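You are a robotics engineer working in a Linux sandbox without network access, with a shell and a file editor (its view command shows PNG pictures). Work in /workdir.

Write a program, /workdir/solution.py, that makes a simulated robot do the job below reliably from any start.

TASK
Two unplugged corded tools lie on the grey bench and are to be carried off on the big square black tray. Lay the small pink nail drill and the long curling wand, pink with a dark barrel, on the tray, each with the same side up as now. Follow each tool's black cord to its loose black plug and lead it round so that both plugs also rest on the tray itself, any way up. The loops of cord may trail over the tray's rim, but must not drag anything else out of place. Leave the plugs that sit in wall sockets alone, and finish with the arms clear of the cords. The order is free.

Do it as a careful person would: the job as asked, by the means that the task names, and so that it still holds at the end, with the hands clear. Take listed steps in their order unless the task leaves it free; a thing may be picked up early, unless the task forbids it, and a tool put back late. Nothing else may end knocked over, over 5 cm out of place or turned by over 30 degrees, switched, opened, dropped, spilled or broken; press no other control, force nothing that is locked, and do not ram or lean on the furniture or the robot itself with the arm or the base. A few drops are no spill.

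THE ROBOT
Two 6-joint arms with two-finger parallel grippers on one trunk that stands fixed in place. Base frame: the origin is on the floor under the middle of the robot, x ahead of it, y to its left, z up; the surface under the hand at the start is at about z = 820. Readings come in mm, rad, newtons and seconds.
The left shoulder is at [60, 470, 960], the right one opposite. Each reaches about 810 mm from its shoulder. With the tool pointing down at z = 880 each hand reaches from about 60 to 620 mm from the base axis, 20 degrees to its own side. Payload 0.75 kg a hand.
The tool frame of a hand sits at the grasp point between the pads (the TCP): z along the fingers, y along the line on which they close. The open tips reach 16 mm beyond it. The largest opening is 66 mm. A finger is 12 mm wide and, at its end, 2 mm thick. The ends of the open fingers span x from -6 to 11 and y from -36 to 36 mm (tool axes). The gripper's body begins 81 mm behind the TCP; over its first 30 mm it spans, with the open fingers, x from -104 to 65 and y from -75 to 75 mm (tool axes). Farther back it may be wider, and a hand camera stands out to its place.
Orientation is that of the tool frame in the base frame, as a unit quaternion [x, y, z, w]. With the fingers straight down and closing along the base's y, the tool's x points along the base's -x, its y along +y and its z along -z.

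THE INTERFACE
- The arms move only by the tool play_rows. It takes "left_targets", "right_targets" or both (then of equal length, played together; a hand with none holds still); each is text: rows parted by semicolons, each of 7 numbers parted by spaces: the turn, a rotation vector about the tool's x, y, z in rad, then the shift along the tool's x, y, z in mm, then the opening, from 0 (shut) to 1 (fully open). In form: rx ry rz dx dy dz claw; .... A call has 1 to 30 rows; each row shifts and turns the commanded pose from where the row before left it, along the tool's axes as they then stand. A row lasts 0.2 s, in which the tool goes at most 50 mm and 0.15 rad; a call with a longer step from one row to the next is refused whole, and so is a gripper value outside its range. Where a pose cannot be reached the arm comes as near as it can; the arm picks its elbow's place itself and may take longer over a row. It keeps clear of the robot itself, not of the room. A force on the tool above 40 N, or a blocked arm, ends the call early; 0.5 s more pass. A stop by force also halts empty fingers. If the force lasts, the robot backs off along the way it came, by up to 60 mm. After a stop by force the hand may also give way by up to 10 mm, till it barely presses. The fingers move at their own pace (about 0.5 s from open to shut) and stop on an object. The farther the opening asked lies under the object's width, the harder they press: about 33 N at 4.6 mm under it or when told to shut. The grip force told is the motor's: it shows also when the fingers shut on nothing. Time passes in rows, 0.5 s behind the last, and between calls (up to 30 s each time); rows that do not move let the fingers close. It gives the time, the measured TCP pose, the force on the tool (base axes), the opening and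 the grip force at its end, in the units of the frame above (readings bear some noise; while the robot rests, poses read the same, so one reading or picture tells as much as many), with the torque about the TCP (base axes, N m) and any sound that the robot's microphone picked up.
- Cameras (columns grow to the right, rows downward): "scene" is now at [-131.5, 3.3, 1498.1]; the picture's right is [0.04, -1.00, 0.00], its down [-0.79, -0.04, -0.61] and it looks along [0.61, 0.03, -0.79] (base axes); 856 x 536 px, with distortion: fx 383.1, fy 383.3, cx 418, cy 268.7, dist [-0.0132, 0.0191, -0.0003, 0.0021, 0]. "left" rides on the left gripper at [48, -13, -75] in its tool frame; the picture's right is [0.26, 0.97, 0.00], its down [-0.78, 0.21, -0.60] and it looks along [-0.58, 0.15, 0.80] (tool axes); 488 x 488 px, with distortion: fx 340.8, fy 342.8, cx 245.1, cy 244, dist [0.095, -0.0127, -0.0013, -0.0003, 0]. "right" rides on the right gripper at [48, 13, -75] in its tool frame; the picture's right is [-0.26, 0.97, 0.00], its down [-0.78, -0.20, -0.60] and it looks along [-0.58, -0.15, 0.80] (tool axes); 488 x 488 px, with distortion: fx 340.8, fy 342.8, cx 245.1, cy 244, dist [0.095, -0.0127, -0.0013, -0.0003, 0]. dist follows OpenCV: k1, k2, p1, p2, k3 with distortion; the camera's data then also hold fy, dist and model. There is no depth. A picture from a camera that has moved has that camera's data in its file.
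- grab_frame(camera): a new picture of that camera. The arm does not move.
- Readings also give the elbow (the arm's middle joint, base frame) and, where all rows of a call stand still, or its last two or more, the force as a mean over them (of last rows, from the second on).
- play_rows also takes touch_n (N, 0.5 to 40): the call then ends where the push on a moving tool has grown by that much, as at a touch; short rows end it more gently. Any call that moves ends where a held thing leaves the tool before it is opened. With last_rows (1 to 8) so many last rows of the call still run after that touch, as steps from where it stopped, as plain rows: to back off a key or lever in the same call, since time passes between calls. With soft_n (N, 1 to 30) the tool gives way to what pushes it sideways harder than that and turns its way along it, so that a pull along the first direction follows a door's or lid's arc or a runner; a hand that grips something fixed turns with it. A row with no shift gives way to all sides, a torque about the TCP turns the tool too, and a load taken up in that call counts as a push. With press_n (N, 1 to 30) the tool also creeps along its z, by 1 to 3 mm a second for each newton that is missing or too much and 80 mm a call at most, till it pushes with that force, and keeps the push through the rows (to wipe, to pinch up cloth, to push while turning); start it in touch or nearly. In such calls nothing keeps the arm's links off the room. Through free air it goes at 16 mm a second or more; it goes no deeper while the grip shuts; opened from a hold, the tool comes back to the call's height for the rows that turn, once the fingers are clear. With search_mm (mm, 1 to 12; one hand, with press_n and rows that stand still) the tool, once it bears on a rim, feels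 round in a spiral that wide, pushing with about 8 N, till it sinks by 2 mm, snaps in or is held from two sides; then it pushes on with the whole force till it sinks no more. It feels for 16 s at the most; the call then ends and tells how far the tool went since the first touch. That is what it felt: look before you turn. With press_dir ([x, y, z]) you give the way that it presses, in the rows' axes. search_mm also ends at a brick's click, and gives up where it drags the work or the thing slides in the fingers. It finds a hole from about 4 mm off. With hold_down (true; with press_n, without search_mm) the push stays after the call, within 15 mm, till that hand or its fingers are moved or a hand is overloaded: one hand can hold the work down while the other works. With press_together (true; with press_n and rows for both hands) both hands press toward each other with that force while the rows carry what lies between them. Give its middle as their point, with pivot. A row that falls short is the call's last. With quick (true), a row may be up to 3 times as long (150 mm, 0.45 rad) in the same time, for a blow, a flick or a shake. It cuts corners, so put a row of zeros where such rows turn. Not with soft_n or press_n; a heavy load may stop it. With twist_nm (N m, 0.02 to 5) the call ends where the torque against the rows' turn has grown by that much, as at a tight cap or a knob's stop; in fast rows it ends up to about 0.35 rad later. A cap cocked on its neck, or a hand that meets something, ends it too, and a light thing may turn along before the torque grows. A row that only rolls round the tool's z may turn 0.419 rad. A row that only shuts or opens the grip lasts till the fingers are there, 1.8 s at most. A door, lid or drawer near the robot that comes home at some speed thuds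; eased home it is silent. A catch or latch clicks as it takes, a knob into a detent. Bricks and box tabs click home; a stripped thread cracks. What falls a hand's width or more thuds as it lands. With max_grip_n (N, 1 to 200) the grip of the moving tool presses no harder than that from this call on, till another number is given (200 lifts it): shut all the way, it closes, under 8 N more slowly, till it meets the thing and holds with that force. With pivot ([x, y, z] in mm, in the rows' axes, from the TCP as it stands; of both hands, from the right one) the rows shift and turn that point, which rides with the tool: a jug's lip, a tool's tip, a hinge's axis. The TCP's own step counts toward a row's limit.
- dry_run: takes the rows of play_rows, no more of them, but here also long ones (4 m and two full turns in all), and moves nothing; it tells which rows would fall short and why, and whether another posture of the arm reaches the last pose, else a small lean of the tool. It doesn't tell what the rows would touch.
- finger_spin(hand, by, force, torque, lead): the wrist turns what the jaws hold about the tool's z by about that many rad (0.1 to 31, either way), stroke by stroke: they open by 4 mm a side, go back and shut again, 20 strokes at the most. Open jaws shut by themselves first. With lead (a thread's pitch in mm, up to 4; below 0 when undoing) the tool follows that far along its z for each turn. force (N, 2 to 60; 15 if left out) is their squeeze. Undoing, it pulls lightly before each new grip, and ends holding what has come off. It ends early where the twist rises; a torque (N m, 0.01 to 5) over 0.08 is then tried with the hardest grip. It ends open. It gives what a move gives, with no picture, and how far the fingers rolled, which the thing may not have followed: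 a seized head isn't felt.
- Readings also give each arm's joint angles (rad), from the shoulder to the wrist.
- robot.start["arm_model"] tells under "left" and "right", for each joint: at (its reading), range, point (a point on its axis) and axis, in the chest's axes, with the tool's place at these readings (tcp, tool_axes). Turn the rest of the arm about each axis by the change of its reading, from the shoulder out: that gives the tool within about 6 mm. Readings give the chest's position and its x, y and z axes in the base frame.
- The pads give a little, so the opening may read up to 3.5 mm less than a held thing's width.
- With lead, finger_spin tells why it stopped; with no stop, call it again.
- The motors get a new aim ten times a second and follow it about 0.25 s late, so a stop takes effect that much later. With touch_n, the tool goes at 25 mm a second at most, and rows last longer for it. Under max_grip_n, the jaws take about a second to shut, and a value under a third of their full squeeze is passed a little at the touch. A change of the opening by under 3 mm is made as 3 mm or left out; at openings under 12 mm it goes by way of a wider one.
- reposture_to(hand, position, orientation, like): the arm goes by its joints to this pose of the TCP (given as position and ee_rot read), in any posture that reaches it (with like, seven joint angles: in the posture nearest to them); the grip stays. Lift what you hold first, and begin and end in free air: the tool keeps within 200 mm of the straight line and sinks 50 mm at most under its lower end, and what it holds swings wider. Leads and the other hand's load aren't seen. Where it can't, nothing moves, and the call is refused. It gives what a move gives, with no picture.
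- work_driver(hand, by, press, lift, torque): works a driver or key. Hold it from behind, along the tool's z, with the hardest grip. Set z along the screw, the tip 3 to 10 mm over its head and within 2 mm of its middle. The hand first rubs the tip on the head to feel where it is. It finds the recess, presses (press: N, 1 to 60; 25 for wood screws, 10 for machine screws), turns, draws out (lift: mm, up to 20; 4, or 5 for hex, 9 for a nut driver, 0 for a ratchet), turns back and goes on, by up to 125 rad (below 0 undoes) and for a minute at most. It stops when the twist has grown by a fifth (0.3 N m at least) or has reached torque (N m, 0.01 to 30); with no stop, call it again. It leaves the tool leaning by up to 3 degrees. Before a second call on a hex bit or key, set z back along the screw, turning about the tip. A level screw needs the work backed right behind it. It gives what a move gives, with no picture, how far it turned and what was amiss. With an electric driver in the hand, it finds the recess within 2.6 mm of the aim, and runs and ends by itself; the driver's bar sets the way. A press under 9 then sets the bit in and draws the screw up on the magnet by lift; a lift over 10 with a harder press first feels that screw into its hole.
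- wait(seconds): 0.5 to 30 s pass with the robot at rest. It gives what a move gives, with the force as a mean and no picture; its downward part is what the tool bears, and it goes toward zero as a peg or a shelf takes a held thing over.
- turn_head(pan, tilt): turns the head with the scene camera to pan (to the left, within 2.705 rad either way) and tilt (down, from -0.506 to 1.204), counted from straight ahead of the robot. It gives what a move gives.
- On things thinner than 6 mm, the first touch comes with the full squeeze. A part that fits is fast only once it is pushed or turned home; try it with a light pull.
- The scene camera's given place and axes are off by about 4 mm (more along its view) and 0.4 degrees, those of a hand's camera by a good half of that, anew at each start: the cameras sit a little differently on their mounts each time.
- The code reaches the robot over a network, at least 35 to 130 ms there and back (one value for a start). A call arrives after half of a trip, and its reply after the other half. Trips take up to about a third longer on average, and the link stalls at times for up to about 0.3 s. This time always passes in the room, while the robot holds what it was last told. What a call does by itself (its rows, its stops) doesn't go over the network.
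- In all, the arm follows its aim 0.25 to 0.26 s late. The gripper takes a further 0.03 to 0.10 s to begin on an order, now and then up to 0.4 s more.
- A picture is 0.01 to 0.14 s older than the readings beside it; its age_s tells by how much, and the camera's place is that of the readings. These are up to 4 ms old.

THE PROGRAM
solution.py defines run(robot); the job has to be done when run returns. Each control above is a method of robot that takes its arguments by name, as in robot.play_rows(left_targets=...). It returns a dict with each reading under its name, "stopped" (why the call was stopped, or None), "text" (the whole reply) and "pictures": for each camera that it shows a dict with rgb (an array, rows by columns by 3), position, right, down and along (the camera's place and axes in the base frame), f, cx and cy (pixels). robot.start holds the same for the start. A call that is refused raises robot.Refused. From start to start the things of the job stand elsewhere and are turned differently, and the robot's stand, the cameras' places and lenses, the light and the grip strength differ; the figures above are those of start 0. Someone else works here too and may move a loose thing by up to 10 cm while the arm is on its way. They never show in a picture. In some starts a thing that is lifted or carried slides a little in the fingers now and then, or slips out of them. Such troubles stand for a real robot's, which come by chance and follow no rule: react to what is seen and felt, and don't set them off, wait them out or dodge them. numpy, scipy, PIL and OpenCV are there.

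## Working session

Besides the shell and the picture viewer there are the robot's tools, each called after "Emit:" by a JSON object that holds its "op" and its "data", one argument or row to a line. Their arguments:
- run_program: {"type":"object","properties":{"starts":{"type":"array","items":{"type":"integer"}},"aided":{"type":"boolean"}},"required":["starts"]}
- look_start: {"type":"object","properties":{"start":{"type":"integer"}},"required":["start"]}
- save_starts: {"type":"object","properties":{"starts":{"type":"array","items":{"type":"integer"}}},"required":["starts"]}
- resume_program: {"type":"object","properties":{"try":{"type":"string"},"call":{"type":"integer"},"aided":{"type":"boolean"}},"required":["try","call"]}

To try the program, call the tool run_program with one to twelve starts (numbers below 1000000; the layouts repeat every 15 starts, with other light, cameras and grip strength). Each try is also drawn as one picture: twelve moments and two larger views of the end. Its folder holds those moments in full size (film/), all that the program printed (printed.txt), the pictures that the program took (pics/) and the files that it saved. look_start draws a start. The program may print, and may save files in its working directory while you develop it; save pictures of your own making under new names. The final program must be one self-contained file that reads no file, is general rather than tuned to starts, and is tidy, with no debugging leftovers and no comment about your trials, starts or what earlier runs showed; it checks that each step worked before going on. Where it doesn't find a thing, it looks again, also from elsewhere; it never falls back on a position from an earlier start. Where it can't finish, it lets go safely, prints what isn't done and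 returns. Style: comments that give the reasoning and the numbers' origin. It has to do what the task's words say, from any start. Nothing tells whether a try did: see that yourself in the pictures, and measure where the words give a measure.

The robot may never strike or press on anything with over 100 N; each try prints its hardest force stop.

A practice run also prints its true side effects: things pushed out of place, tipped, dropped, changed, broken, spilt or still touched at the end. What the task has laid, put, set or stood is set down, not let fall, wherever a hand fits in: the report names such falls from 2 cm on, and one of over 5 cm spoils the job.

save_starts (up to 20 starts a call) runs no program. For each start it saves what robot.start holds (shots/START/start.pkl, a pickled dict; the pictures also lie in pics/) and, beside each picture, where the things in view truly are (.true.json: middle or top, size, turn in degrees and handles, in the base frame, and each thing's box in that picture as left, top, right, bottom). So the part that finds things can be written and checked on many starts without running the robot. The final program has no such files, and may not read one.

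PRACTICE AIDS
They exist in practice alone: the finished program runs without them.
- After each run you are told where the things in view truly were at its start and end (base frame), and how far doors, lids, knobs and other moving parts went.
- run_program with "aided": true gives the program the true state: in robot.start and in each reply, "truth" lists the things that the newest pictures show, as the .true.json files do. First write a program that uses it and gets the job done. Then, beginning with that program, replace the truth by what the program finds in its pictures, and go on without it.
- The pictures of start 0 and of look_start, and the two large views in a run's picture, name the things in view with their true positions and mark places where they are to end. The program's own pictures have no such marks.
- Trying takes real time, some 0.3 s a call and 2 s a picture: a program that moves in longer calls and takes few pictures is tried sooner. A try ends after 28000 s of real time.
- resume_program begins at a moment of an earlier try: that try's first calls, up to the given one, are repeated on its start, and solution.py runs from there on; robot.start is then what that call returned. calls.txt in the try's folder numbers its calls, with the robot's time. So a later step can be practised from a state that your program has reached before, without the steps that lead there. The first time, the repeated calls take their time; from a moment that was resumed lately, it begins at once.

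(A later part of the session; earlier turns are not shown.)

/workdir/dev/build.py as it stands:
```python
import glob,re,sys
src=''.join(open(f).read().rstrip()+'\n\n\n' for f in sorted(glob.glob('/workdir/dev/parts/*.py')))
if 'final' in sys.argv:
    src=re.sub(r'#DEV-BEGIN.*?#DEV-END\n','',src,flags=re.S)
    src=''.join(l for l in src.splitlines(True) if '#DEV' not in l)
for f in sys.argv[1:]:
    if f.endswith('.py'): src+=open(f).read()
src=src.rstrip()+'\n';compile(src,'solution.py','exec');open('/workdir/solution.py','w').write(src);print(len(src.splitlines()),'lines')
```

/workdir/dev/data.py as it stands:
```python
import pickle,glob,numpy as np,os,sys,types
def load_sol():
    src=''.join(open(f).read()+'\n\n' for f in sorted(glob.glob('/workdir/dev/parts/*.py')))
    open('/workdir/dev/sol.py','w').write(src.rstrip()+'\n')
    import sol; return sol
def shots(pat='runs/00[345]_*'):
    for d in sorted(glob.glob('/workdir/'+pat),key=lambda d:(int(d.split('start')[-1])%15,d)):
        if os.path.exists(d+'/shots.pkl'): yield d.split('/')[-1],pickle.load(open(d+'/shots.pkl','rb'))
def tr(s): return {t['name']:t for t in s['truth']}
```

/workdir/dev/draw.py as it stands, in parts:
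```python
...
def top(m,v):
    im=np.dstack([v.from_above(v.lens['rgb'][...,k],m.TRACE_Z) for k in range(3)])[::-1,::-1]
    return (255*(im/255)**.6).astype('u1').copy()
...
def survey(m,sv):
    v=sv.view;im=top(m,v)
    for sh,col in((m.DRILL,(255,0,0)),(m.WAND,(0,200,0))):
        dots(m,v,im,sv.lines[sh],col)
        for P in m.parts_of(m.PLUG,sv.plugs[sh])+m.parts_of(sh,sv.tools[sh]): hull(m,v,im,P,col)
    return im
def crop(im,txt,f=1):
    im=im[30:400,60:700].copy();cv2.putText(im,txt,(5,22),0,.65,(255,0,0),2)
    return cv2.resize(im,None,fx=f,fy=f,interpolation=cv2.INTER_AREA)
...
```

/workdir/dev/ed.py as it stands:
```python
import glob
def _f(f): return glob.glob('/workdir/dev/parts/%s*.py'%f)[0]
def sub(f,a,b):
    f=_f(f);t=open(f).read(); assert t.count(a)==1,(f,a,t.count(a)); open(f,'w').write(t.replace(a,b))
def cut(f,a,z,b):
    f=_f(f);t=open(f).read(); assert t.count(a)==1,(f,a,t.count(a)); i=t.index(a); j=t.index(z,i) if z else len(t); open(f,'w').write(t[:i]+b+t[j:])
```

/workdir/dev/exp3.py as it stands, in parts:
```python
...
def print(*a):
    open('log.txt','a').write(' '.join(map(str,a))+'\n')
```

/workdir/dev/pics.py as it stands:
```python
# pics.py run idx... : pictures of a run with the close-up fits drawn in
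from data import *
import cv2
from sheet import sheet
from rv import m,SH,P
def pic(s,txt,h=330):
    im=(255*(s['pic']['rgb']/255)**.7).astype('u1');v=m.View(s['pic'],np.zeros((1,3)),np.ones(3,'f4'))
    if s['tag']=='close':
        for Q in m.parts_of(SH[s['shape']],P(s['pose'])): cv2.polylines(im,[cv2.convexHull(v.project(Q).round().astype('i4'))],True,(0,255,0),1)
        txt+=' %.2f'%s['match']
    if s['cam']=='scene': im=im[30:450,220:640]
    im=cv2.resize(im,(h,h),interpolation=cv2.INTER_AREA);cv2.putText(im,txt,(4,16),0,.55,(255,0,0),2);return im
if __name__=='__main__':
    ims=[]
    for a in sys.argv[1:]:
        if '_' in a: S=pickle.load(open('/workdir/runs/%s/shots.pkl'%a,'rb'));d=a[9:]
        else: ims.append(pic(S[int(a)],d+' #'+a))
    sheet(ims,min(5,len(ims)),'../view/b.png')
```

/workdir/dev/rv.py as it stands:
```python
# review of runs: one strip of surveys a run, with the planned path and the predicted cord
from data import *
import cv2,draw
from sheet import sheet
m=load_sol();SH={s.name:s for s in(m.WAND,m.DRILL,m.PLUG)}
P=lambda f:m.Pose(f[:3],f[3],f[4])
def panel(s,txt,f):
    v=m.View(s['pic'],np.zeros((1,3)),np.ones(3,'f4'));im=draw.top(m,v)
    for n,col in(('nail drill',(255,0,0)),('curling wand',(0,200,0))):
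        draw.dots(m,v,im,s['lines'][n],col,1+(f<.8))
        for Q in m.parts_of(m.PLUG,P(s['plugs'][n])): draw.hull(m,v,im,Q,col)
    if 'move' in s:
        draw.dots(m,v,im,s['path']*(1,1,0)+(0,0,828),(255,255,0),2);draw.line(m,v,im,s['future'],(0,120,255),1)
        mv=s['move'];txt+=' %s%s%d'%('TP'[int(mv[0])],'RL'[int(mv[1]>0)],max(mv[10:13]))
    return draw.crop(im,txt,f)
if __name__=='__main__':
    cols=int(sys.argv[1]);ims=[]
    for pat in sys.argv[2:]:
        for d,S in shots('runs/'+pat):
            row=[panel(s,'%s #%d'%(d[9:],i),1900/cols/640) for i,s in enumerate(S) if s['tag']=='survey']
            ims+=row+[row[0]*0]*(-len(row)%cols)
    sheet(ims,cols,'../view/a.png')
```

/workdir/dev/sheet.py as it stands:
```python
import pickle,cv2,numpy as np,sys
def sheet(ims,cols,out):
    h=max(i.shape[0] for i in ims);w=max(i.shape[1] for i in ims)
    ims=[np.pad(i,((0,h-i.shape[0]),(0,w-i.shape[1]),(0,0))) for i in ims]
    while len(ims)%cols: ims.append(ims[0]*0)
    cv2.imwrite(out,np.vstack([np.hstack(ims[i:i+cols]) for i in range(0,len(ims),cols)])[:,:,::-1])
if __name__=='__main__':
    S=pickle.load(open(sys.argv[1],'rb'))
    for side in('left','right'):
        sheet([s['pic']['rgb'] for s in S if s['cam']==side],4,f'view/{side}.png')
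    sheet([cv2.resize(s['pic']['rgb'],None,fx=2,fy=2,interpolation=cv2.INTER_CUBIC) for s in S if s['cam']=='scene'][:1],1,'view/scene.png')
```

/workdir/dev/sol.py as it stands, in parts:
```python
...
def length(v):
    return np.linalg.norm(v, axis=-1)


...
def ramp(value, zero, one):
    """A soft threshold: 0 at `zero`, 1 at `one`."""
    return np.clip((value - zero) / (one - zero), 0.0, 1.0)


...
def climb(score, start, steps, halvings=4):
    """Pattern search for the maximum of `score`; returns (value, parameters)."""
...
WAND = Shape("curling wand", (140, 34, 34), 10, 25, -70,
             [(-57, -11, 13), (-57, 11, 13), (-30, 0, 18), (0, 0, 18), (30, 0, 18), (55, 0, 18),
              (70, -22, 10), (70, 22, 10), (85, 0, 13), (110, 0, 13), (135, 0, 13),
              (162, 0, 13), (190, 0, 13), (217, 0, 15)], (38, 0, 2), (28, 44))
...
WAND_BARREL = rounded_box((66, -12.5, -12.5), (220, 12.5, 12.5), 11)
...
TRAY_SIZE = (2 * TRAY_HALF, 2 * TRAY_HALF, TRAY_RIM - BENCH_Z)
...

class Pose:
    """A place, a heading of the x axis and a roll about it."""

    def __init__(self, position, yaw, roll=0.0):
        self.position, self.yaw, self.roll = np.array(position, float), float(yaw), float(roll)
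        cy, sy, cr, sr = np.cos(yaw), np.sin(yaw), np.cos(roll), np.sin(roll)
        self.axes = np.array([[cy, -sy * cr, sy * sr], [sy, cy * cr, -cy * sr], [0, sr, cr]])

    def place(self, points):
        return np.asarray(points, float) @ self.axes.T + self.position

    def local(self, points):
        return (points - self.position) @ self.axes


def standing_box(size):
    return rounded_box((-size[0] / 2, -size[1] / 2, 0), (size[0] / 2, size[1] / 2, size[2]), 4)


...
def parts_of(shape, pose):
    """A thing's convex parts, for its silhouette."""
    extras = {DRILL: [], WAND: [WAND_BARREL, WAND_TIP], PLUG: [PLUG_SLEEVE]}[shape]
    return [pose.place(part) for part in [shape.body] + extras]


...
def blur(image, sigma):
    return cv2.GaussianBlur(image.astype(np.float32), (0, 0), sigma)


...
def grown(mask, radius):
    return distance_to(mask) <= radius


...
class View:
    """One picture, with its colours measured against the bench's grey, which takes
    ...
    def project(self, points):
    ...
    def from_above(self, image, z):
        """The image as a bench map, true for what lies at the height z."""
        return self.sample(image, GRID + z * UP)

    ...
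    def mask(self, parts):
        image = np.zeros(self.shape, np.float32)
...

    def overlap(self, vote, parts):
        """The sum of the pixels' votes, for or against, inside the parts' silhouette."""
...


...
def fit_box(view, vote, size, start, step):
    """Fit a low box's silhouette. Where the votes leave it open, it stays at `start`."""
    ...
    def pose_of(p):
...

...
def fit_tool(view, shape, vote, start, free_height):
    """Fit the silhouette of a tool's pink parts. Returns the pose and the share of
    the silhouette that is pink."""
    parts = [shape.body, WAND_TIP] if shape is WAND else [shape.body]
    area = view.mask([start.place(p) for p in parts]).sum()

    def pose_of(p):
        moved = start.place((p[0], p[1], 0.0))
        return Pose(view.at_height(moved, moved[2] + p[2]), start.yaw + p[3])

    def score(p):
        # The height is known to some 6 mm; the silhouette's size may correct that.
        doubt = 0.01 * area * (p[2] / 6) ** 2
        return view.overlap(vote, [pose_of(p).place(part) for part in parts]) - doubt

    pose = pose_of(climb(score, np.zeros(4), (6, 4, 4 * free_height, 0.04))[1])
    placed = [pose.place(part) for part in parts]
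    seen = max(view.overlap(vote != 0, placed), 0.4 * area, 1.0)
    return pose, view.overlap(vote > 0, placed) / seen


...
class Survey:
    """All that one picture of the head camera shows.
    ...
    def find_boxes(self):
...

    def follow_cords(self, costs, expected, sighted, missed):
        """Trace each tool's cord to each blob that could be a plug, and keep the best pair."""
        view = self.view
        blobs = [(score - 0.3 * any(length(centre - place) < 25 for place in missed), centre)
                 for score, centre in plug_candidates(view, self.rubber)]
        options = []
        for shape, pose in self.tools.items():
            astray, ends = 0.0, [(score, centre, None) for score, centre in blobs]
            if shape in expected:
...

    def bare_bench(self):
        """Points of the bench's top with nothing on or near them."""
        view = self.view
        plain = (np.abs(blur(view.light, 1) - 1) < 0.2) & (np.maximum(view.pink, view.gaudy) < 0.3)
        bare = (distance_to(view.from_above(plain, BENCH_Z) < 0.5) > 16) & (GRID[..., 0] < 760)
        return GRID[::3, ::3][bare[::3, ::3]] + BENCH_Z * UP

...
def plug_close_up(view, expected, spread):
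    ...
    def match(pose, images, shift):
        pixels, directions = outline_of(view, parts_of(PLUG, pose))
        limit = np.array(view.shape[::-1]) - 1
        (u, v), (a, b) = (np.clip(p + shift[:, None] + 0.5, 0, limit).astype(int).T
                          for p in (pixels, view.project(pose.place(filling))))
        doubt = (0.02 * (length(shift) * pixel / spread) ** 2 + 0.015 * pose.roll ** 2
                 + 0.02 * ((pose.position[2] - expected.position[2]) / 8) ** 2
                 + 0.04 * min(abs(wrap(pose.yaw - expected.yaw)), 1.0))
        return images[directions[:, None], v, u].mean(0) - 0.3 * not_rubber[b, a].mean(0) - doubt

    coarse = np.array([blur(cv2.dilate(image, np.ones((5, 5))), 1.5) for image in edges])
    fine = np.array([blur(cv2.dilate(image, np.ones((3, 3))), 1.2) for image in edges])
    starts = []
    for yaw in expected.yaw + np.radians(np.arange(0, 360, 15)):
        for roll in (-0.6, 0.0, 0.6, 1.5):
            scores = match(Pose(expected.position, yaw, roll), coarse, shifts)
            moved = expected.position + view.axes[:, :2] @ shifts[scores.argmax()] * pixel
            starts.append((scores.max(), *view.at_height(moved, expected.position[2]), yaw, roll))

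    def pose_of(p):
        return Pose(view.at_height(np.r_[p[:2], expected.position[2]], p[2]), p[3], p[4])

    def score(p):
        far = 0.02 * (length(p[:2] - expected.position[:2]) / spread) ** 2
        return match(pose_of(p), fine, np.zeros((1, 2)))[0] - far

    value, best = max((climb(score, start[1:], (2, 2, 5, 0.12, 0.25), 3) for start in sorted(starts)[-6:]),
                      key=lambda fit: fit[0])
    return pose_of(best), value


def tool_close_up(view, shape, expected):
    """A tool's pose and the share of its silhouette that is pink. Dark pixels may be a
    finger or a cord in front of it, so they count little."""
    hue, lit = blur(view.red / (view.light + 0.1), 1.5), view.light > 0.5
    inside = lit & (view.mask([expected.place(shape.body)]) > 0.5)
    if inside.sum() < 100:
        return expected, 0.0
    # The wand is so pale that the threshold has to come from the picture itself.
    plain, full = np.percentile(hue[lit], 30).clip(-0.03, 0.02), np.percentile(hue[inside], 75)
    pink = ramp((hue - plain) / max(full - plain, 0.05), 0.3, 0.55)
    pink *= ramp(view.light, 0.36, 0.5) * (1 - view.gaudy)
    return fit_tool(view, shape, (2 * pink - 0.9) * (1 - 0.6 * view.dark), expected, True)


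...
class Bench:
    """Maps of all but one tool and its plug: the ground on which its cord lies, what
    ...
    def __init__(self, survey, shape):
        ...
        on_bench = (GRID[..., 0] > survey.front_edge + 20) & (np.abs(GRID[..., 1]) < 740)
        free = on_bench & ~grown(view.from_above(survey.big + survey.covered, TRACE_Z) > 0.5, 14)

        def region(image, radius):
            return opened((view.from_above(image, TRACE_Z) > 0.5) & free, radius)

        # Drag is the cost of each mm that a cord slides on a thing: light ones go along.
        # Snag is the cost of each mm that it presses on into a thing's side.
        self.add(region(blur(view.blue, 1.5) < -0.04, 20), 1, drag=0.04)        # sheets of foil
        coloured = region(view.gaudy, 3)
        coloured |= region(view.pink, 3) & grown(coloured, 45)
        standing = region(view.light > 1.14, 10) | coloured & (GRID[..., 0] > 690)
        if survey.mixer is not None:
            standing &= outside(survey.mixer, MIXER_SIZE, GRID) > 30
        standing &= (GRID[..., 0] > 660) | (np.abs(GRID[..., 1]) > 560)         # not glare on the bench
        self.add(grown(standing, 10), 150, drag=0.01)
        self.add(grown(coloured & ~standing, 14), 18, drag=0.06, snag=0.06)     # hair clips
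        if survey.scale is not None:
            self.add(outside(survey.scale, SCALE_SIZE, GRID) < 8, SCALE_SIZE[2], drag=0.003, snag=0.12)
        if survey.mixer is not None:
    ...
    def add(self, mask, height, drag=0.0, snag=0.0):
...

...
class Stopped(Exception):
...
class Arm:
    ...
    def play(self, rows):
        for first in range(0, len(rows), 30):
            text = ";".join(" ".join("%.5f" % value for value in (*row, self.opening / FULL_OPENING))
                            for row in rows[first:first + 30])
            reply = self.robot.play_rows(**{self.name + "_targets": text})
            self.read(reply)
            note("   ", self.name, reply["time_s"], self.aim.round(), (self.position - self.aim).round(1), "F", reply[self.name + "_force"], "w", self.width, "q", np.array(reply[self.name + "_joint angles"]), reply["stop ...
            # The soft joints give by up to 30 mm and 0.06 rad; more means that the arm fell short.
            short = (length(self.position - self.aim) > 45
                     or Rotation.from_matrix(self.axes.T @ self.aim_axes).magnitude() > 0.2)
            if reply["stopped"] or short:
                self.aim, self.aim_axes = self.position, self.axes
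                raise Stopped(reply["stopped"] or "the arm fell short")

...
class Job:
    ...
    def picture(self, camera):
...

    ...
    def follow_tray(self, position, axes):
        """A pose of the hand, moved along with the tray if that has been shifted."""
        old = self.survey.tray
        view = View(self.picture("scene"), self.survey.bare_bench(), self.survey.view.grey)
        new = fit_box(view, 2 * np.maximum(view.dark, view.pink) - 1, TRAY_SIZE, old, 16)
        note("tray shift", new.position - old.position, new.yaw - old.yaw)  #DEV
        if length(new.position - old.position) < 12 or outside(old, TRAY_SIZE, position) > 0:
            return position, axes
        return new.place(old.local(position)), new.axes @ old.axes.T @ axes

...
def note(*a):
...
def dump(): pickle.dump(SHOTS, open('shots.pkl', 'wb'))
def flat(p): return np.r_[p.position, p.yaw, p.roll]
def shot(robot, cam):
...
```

View /workdir/view/b.png

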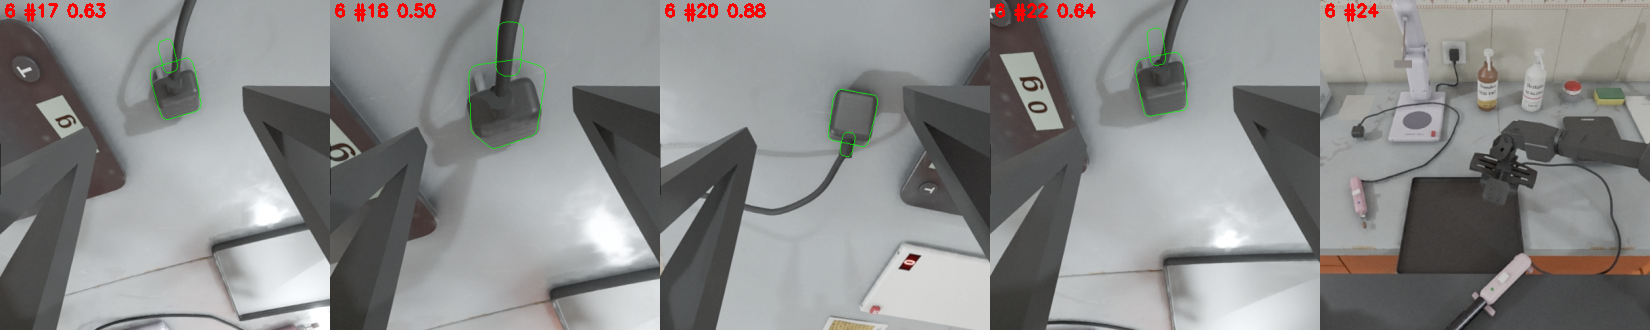

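View /workdir/view/a.png

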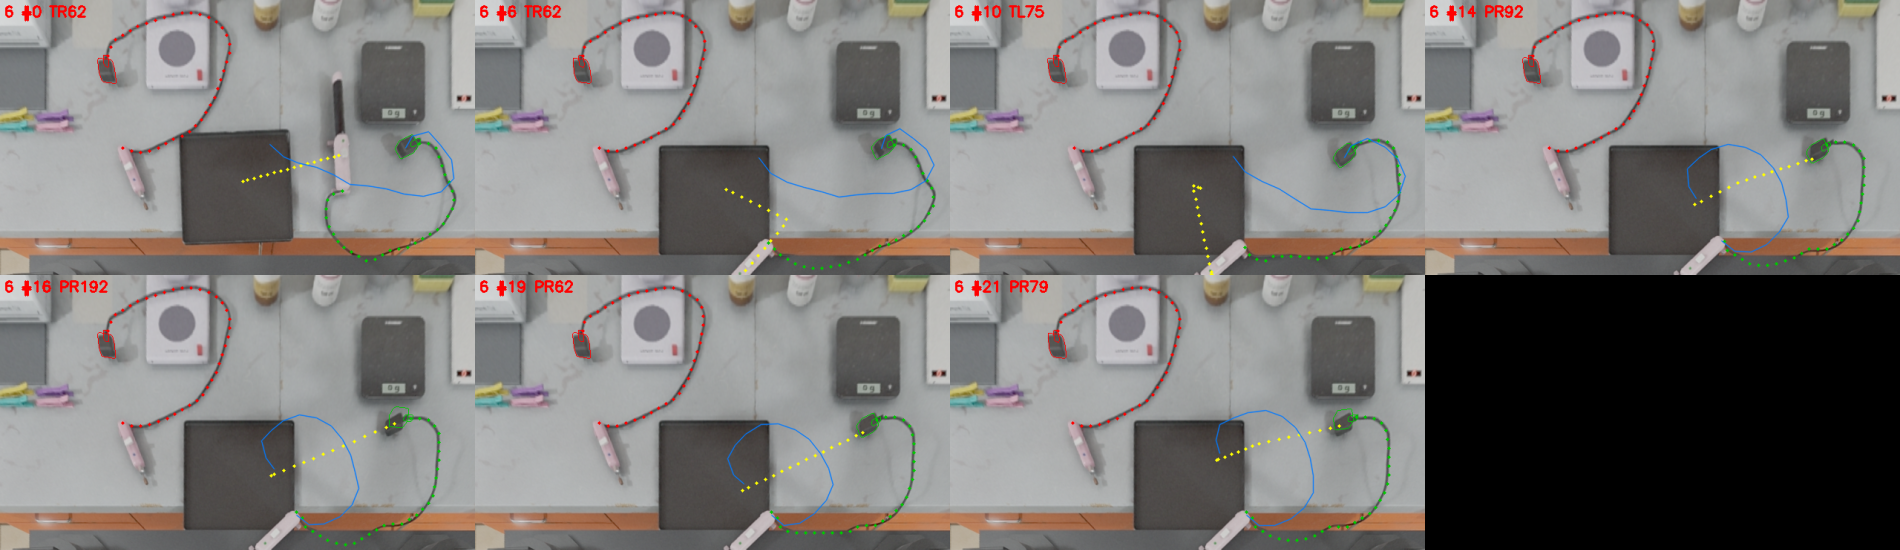

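```bash
cd /workdir/dev && python - <<'E'
from ed import *
cut('80','''            # The soft joints give''','    def follow','''            if reply["stopped"]:
                self.stop(reply["stopped"])
        # The soft joints give by up to 35 mm and 0.06 rad; much more is a pose out of reach.
        if (length(self.position - self.aim) > 55
                or Rotation.from_matrix(self.axes.T @ self.aim_axes).magnitude() > 0.2):
            self.stop("the arm fell short")

    def stop(self, reason):
        self.aim, self.aim_axes = self.position, self.axes
        raise Stopped(reason)

''')
cut('10','class Pose:','    def place','''class Pose:
    """A place, a heading of the x axis, a roll about that axis, and its dip."""

    def __init__(self, position, yaw, roll=0.0, dip=0.0):
        self.position, self.yaw, self.roll, self.dip = np.array(position, float), float(yaw), roll, dip
        (cy, cr, cd), (sy, sr, sd) = np.cos([yaw, roll, dip]), np.sin([yaw, roll, dip])
        self.axes = (np.array([[cy * cd, -sy, cy * sd], [sy * cd, cy, sy * sd], [-sd, 0, cd]])
                     @ np.array([[1, 0, 0], [0, cr, -sr], [0, sr, cr]]))

''')
sub('55','+ 0.015 * pose.roll ** 2\n','+ 0.015 * pose.roll ** 2 + 0.03 * pose.dip ** 2\n')
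sub('55','''for roll in (-0.6, 0.0, 0.6, 1.5):
            scores = match(Pose(expected.position, yaw, roll), coarse, shifts)''','''for tilt in ((0.0, 0.0), (-0.6, 0.0), (0.6, 0.0), (1.5, 0.0), (0.0, 0.8)):
            scores = match(Pose(expected.position, yaw, *tilt), coarse, shifts)''')
sub('55','expected.position[2]), yaw, roll))','expected.position[2]), yaw, *tilt))')
sub('55','expected.position[2]], p[2]), p[3], p[4])','expected.position[2]], p[2]), *p[3:])')
sub('55','''max((climb(score, start[1:], (2, 2, 5, 0.12, 0.25), 3) for start in sorted(starts)[-6:]),
                      key''','''max((climb(score, start[1:], (2, 2, 5, 0.12, 0.25, 0.25), 3)
                       for start in sorted(starts)[-8:]), key''')
sub('50','''    def bare_bench(self):''','''    def tray_in(self, picture):
        """The tray's pose in a later picture from the same head pose, with an arm in the way.
        The tray can't be where the bench shows, nor where another dark thing was before."""
        view = View(picture, self.bare_bench(), self.view.grey)
        before = view.mask([self.tray.place(standing_box(TRAY_SIZE))])
        possible = np.maximum(ramp(view.light, 0.8, 0.62), view.pink) * np.maximum(before, 1 - self.view.dark)
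        return fit_box(view, 2 * possible - 1, TRAY_SIZE, self.tray, 8)

    def bare_bench(self):''')
cut('90','''        view = View(self.picture("scene"), self.survey.bare''','        note("tray shift"','''        new = self.survey.tray_in(self.picture("scene"))
''')
sub('99','p.yaw, p.roll]','p.yaw, p.roll, p.dip]')
E
sed -i 's/m.Pose(f\[:3\],f\[3\],f\[4\])/m.Pose(f[:3],*f[3:])/' rv.py
cat > t6.py <<'E'
from data import *
m=load_sol();np.set_printoptions(precision=1,suppress=True)
def sv(s):
    o=m.Survey.__new__(m.Survey);G=m.GRID
    o.view=m.View(s['pic'],G[(G[...,0]>260)&(G[...,0]<700)&(abs(G[...,1])<540)][::13]+820*m.UP);o.tray=m.Pose(s['tray'][:3],s['tray'][3]);return o
for d,S in shots('runs/007*'):
    out=[]
    for s in S:
        if s['tag']=='survey': last=s
        elif s['cam']=='scene':
            for o in [sv(last)]+[sv(S[0])]*(d[-1]=='6'): out.append((o.tray_in(s['pic']).position-o.tray.position)[:2])
    print(d,*out)
E
python t6.py; python t4.py
```

```text
007_start0 [0. 0.] [0. 0.] [-2.  0.]
007_start1 [0. 0.] [0. 0.] [0. 0.] [0. 0.] [0. 0.] [0. 0.] [-1.  0.] [-2.  0.]
007_start2 [0. 0.] [0. 0.] [0. 0.] [-1.  0.] [0. 0.]
007_start3 [0. 0.] [0. 0.]
007_start4 [ 0. -1.] [-2. -1.] [0. 0.] [-2.  0.] [-1.  0.]
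007_start5 [-1.  0.] [0. 0.] [0. 0.]
007_start6 [0. 0.] [0. 0.] [0. 0.] [ 0. -6.] [0. 0.] [ 0. -7.] [0. 0.] [ 0. -7.] [0. 0.] [-1. -7.] [ 0. -1.] [-18. -12.] [0. 1.] [-25.  -3.] [0. 0.] [ 0. -1.]
007_start7
plug hover [-1.17 -0.45 -1.99  0.65  0.89  1.49] [6.75 6.88 4.62 4.62 0.92 1.78] [12.23 12.97  7.   19.58  0.95  1.95] 0.775380175405065
plug left [-3.04 -0.04  0.92 -0.89  0.72  1.52] [  9.22  10.56   5.55 112.83   0.81   1.7 ] [ 23.24  25.79  11.32 176.94   0.88   1.91] 0.4139254152207605
nail drill hover [-0.54 -2.31  1.    0.07  0.84  0.05] [9.49 5.84 2.45 3.48 0.89 0.07] [15.66  9.34  6.    5.97  0.9   0.09] 0.7686577211297605
nail drill left [-0.31 -0.19 -2.5   0.57  0.85  0.06] [14.77  5.38  7.85  3.51  0.88  0.08] [15.61  6.99 10.    5.31  0.9   0.09] 0.7846251551452622
curling wand hover [ 0.4   3.3   3.   -0.09  0.78  0.12] [8.25 7.93 5.95 2.63 0.86 0.15] [16.78  8.26 16.    7.26  0.88  0.22] 0.7110754877425707
curling wand left [-1.45  2.57  0.    0.11  0.82  0.14] [10.66  6.8   3.    2.42  0.86  0.19] [22.87 12.65  5.5   2.93  0.88  0.21] 0.7372556310720535
```

```bash
cd /workdir/dev && python rv.py 4 007_start1; grep  '^found\|^PLAN\|^close\|^NO' ../runs/007_start1/log.txt | cut -c1-150
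```

```text
found [(6.1, [0, 1]), (6.3, [0, 0, 1]), (6.8, [1, 0]), (7.0, [1, 0, 1]), (7.1, [0, 1, 1]), (7.7, [0, 0, 1]), (7.8, [0, 1, 1]), (8.3, [0, 1, 0]), (8.5,
PLAN curling wand 6.49 
close 3 curling wand [-8.6  2.2  7. ] -0.15 0.00 match 0.80
close 4 curling wand [-1.8  1.7  0. ] 0.10 0.00 match 0.75
found [(5.3, [0, 1]), (6.7, [0, 0, 1]), (7.2, [1, 0]), (7.2, [0, 0, 1]), (7.3, [0, 1]), (7.6, [0, 1, 1]), (8.1, [1, 0, 0]), (9.4, [0, 1, 1]), (9.5, [0
PLAN curling wand 5.56 
close 7 curling wand [ 4.3  4.1 -1. ] -0.02 0.00 match 0.87
close 8 curling wand [-1.9  3.  -3.5] 0.01 0.00 match 0.81
found [(4.2, [1]), (5.5, [1, 1]), (5.9, [0, 1])]
PLAN curling wand 5.07 
close 11 plug [12.9  1.3 -8.8] -0.03 0.04 match 0.92
close 12 plug [ 1.3  8.5 -3.8] 0.00 0.00 match 0.91
found [(2.3, [1])]
PLAN curling wand 2.22 
close 15 plug [ 18.4  -5.6 -10. ] 2.67 0.85 match 0.65
NO GRASP
found [(3.5, [0, 1]), (5.4, [1, 1]), (5.5, [1]), (7.7, [1, 0]), (10.6, [1, 1]), (11.4, [1, 0])]
PLAN curling wand 3.58 
close 17 curling wand [11.5 -4.8  0. ] -0.02 0.00 match 0.83
close 18 curling wand [-0.9  2.8 -1. ] 0.00 0.00 match 0.84
found [(2.0, [1])]
PLAN curling wand 2.44 
close 21 plug [18.1 -1.3 -6.2] -0.03 -0.16 match 0.85
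close 22 plug [ 1.7  4.9 -6.2] -0.02 -0.16 match 0.85
found [(3.3, [1])]
PLAN curling wand 4.18 
close 25 plug [13.2  5.3 -2.5] 0.03 0.04 match 0.86
close 26 plug [-0.4  3.9  0. ] 0.00 -0.15 match 0.84
found [(6.8, [1, 0, 0]), (6.9, [1, 0]), (7.0, [0, 1]), (7.1, [0, 0, 1]), (7.3, [1, 0]), (7.3, [0, 1, 0]), (7.9, [0, 1, 1]), (8.1, [1, 1, 0]), (8.6, [1
PLAN nail drill 7.12 
close 29 plug [ 3.1  4.9 -2.5] 0.11 0.00 match 0.90
close 30 plug [ 5.9  4.6 -2.5] 0.00 -0.04 match 0.85
found [(6.4, [0]), (8.1, [1, 0]), (8.3, [0, 1, 0]), (9.4, [0, 0]), (10.3, [1, 0, 0]), (10.5, [1, 1, 0])]
PLAN nail drill 5.53 
close 33 nail drill [ 3.8 -3.2  7. ] 0.06 0.00 match 0.90
close 34 nail drill [ 0.2  4.4 -1.5] 0.01 0.00 match 0.87
```

View /workdir/view/a.png

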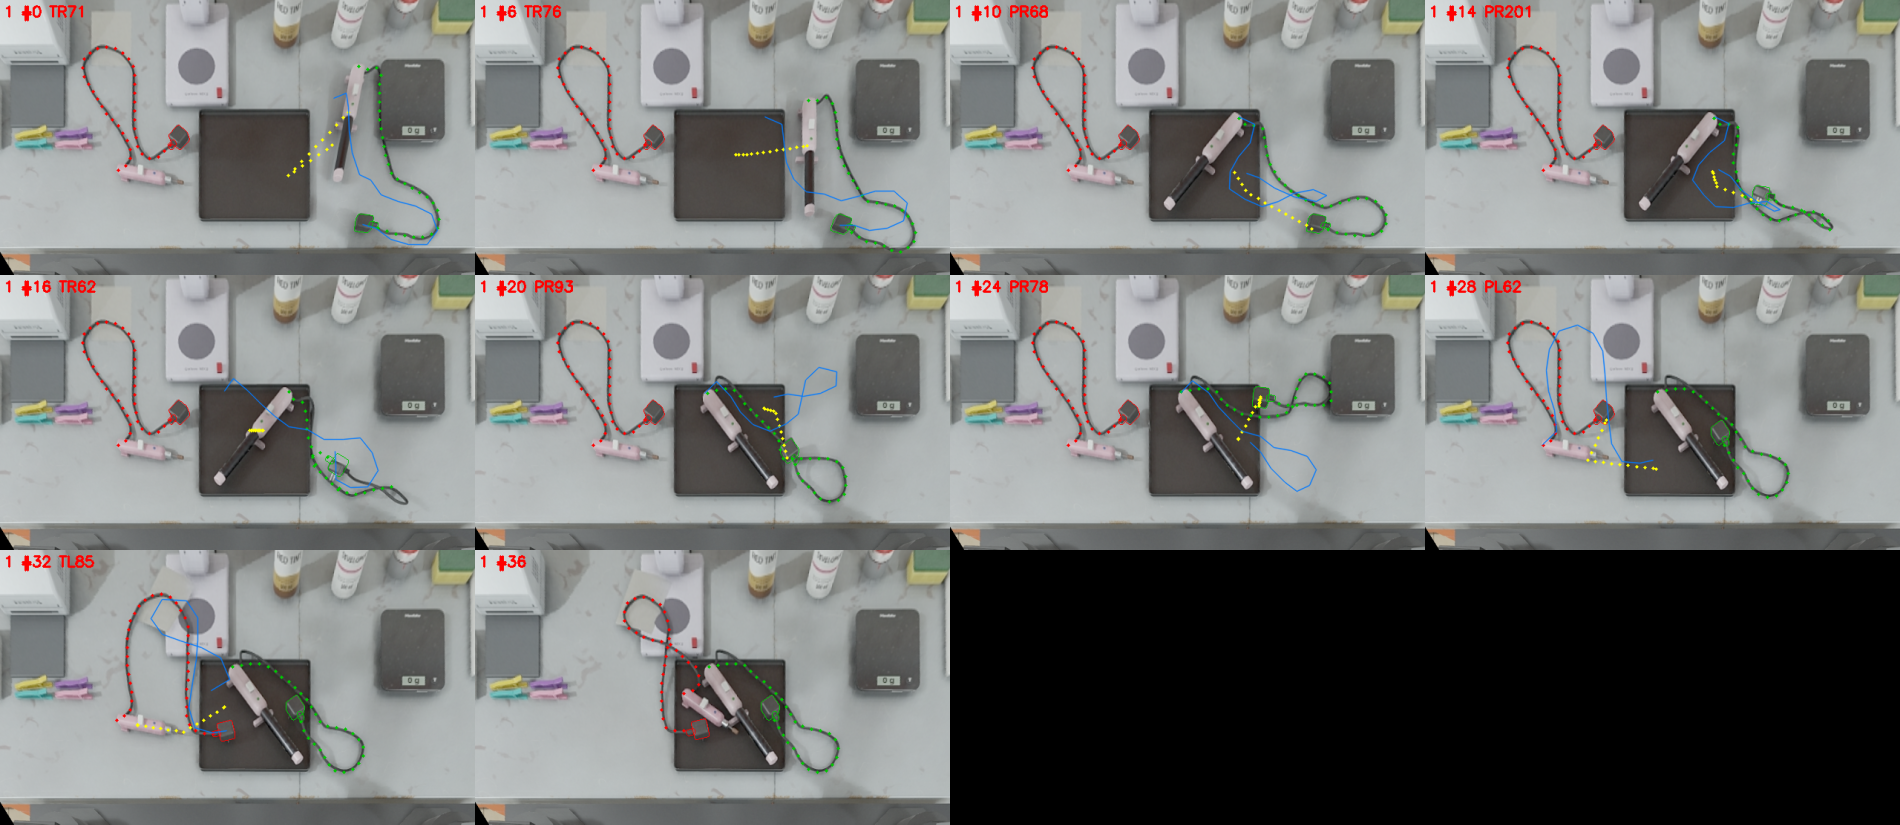

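```bash
cd /workdir/dev && python pics.py 007_start1 3 4 14 15 16
```

```text
(no output)
```

View /workdir/view/b.png

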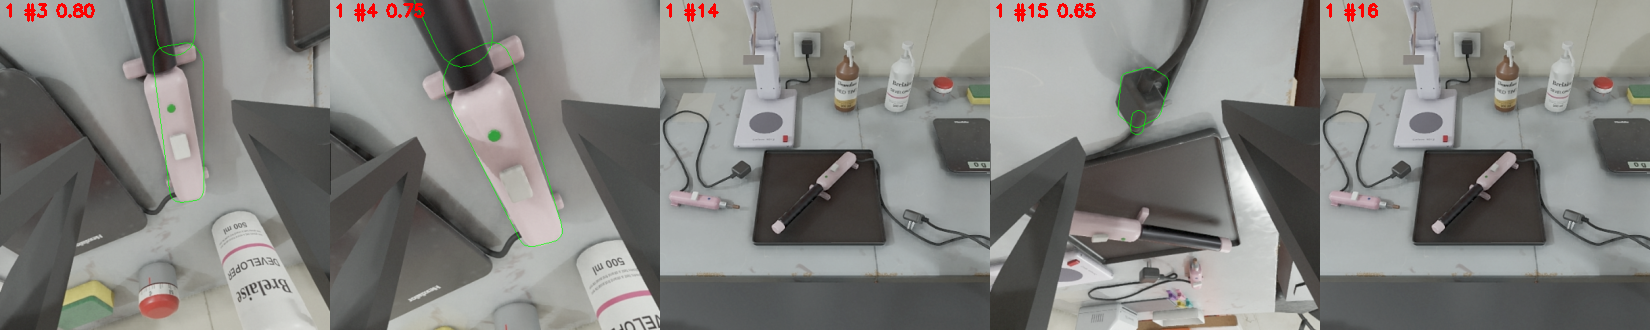

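```bash
cd /workdir/dev && cat > rs.py <<'E'
# rebuild a Survey from a saved shot without tracing again
import os;os.environ['OMP_NUM_THREADS']=os.environ['OPENBLAS_NUM_THREADS']='1'
from data import *
from rv import m,SH,P
import cv2;cv2.setNumThreads(1)
np.set_printoptions(precision=2,suppress=True,linewidth=200)
def survey(s):
    o=m.Survey.__new__(m.Survey);G=m.GRID
    o.view=v=m.View(s['pic'],G[(G[...,0]>260)&(G[...,0]<700)&(abs(G[...,1])<540)][::13]+820*m.UP);o.find_boxes()
    o.tools={SH[k]:P(f) for k,f in s['tools'].items()};o.plugs={SH[k]:P(f) for k,f in s['plugs'].items()};o.lines={SH[k]:f for k,f in s['lines'].items()}
    o.covered=np.max([cv2.dilate(v.mask(m.parts_of(k,p)),np.ones((3,3))) for k,p in o.tools.items()],0)
    return o
def again(s): return m.Survey(s['pic'],{SH[k]:v for k,v in s['expected'].items()},{SH[k]:P(v) for k,v in s['sighted'].items()},s['missed'])
E
cat > t7.py <<'E'
from rs import *
import draw
from sheet import sheet
ims=[]
for d,S in shots('runs/007*'):
    sv=survey(S[0]);B=m.Bench(sv,m.DRILL);im=draw.top(m,sv.view)
    for mask,col in((B.height==1,(255,128,0)),((B.height==18)&(B.drag>.05),(255,0,0)),(B.height==150,(0,0,255))):
        c,_=cv2.findContours(mask[::-1,::-1].astype('u1'),cv2.RETR_LIST,1);cv2.drawContours(im,c,-1,col,1)
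    b=sv.view.from_above(m.blur(sv.view.blue,1.5),828)[::-1,::-1]
    ims+=[draw.crop(im,d[9:])[:250,:300],draw.crop(np.dstack([np.clip(128-b*1500,0,255).astype('u1')]*3),'')[:250,:300]]
sheet(ims,6,'../view/a.png')
E
python t7.py
```

```text
(no output)
```

View /workdir/view/a.png

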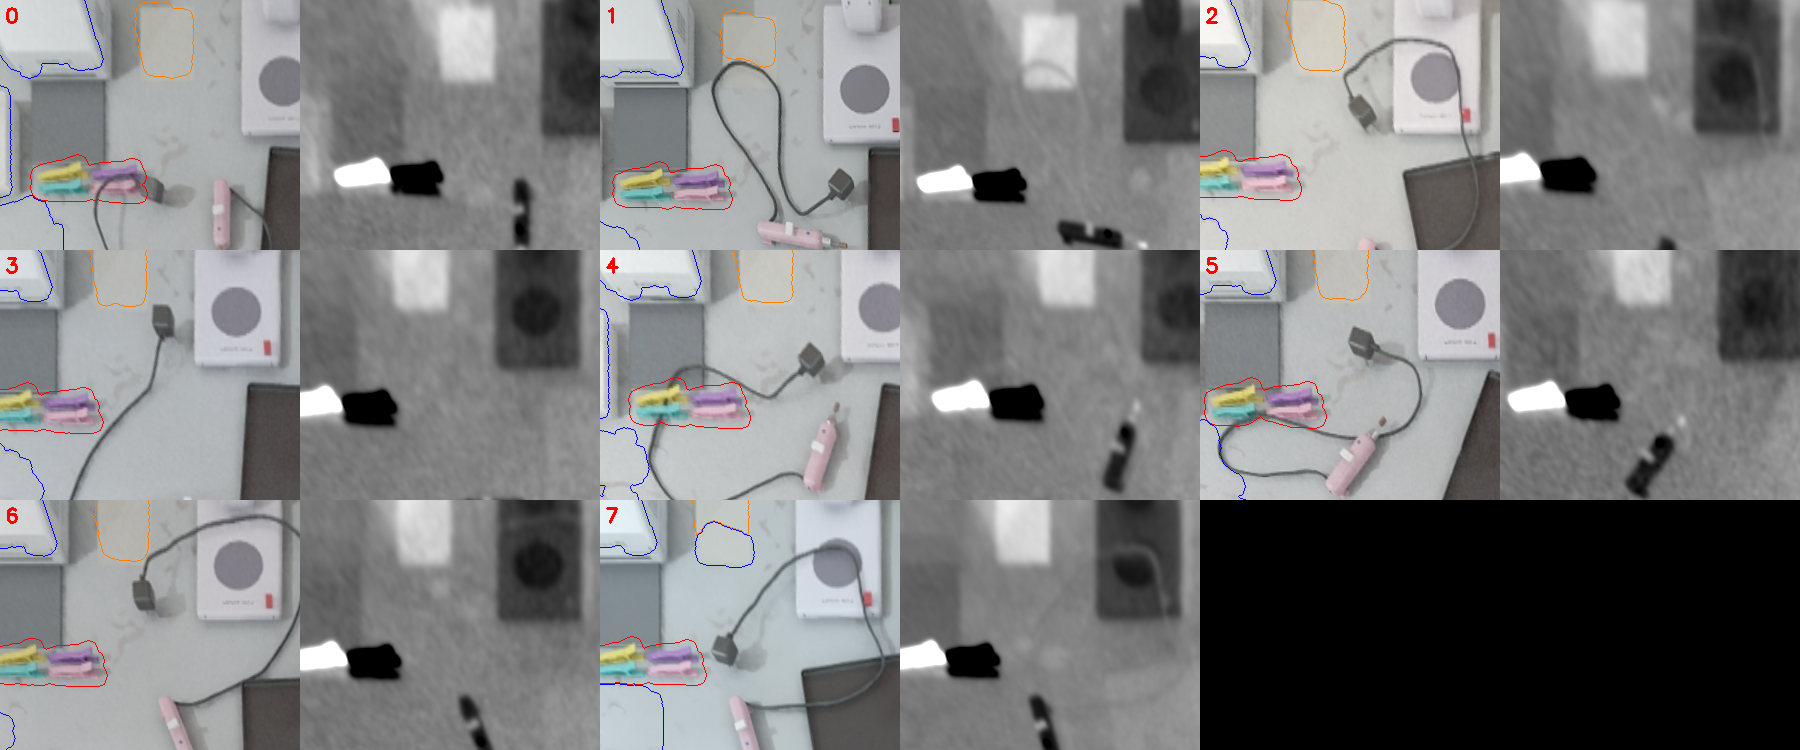

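```bash
cd /workdir/dev && python - <<'E'
from ed import *
sub('70','''        self.add(region(blur(view.blue, 1.5) < -0.04, 20), 1, drag=0.04)        # sheets of foil
''','''        foil = region(ndimage.binary_closing(blur(view.blue, 1.5) < -0.04, iterations=3), 20)
        self.add(grown(foil, 6), 1, drag=0.06)
''')
sub('70','standing = region(view.light > 1.14, 10) | coloured','standing = region(view.light > 1.14, 10) & ~grown(foil, 10) | coloured')
E
cat > t8.py <<'E'
from rs import *
from sheet import sheet
ims=[];ft=m.fit_tool
def spy(view,shape,vote,*a):
    global V;V=vote;return ft(view,shape,vote,*a)
m.fit_tool=spy
for d,S in shots('runs/007*'):
    for i,s in [(i,s) for i,s in enumerate(S) if s['tag']=='close' and s['shape']=='curling wand'][:2]:
        v=m.View(s['pic'],np.zeros((1,3)),s['grey']);p,q=m.tool_close_up(v,m.WAND,P(s['expected']))
        for im in((255*(s['pic']['rgb']/255)**.7).astype('u1'),np.dstack([np.clip(110+110*V,0,255).astype('u1')]*3)):
            for Q in m.parts_of(m.WAND,p): cv2.polylines(im,[cv2.convexHull(v.project(Q).round().astype('i4'))],True,(0,255,0),1)
            ims.append(cv2.resize(im,(235,235),interpolation=cv2.INTER_AREA))
sheet(ims,8,'../view/a.png')
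E
python t8.py
```

```text
(no output)
```

View /workdir/view/a.png

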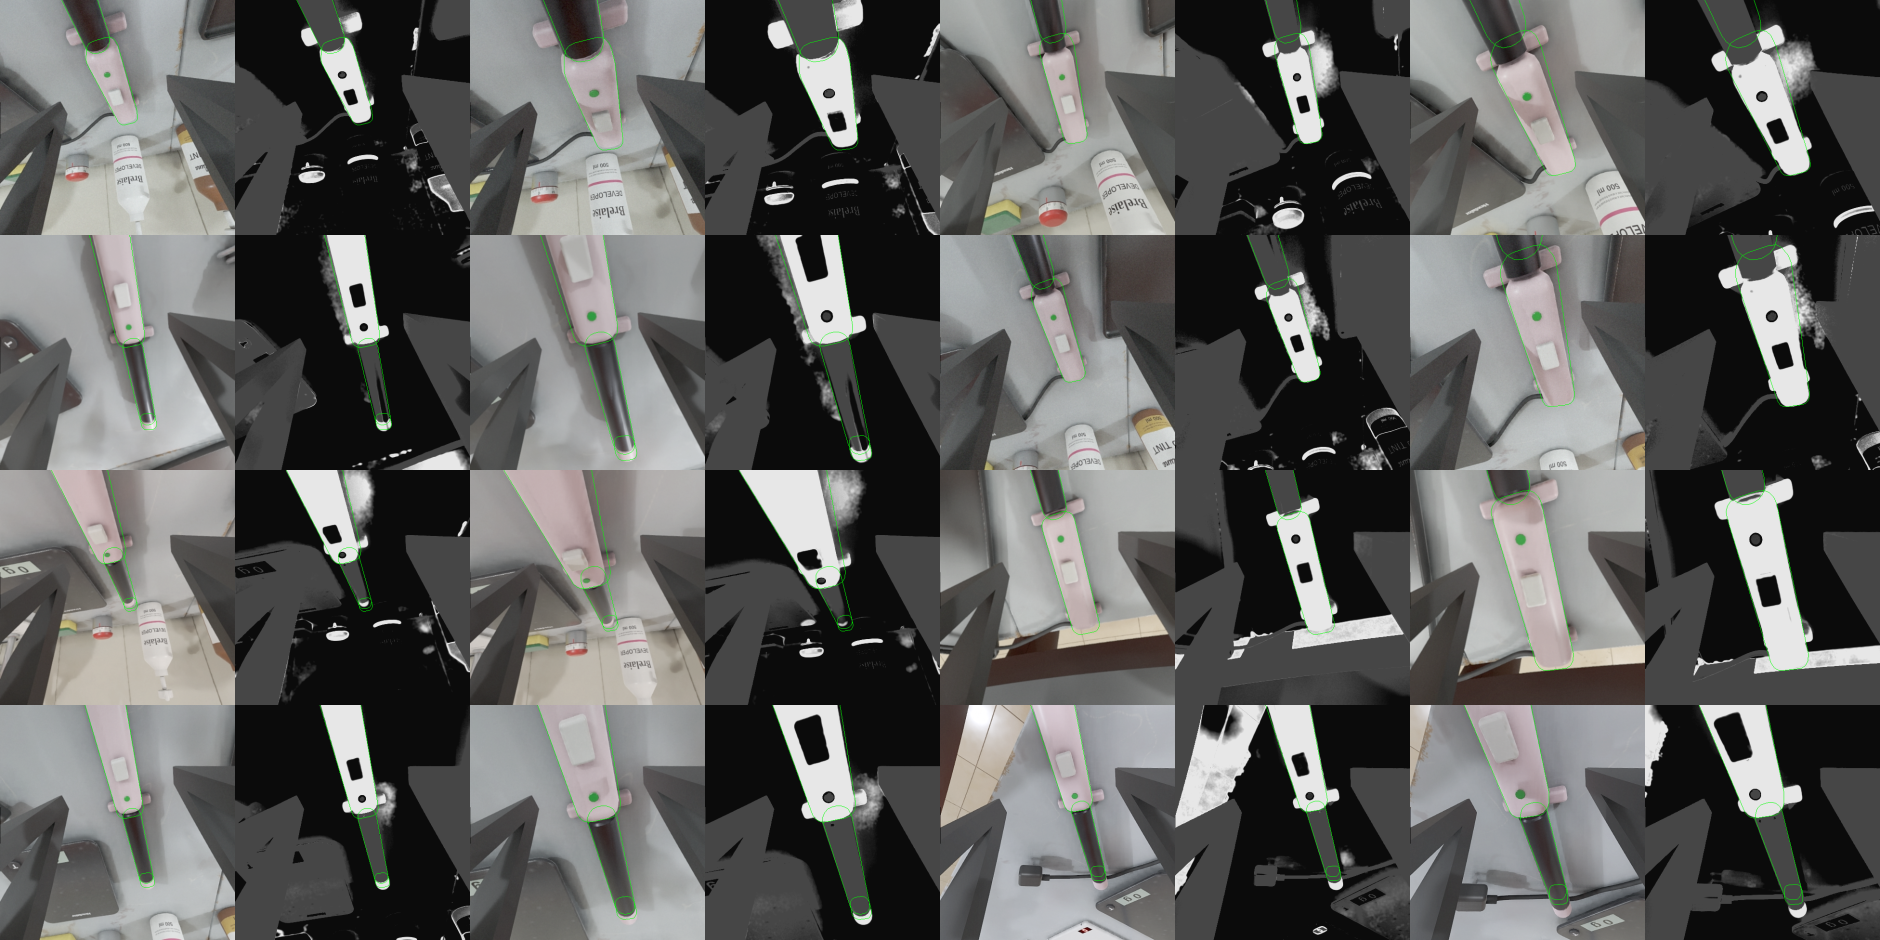

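```bash
cd /workdir/dev && python - <<'E'
from ed import *
cut('55','''    # The wand is so pale''','','''    # The wand is so pale that the threshold has to come from the picture itself. The
    # bench beside it catches up to half of its hue.
    plain, full = np.percentile(hue[lit], 30).clip(-0.03, 0.02), np.percentile(hue[inside], 75)
    pink = ramp((hue - plain) / max(full - plain, 0.05), 0.42, 0.68)
    pink *= ramp(view.light, 0.36, 0.5) * (1 - view.gaudy)
    pink[ndimage.binary_fill_holes(pink > 0.9)] = 1     # the switch and the lamp
    return fit_tool(view, shape, (2 * pink - 0.9) * (1 - 0.6 * view.dark), expected, True)
''')
sub('30','''        doubt = 0.01 * area * (p[2] / 6) ** 2
''','''        doubt = 0.01 * area * (p[2] / 6) ** 2
        if shape is WAND:
            doubt += 0.6 * view.overlap(bright, [pose_of(p).place(WAND_BARREL)])
''')
sub('30','''for p in parts]).sum()
''','''for p in parts]).sum()
    bright = ramp(view.light, 0.55, 0.75) * (vote < 0)      # where the barrel can't be
''')
E
python t4.py | tail -4; python build.py
```

```text
nail drill hover [-0.57 -2.23 -0.5   0.01  0.82  0.07] [8.91 5.8  2.5  3.29 0.88 0.08] [18.02  6.64  5.    4.37  0.89  0.09] 0.7355220887517621
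nail drill left [-0.44 -0.94 -3.    0.14  0.85  0.08] [14.43  5.38  8.5   4.69  0.89  0.1 ] [15.4   6.49 10.    5.6   0.9   0.1 ] 0.7222557034094912
curling wand hover [0.29 4.05 0.5  0.16 0.94 0.16] [7.03 7.96 3.5  2.65 0.95 0.18] [16.93  8.68  8.5   3.06  0.98  0.3 ] 0.8351514964762261
curling wand left [-1.94  0.67  0.    0.57  0.94  0.17] [10.54  6.75  3.45  2.54  0.96  0.27] [22.53 12.22 12.5   5.82  0.98  0.32] 0.6663886774350647
1689 lines
```

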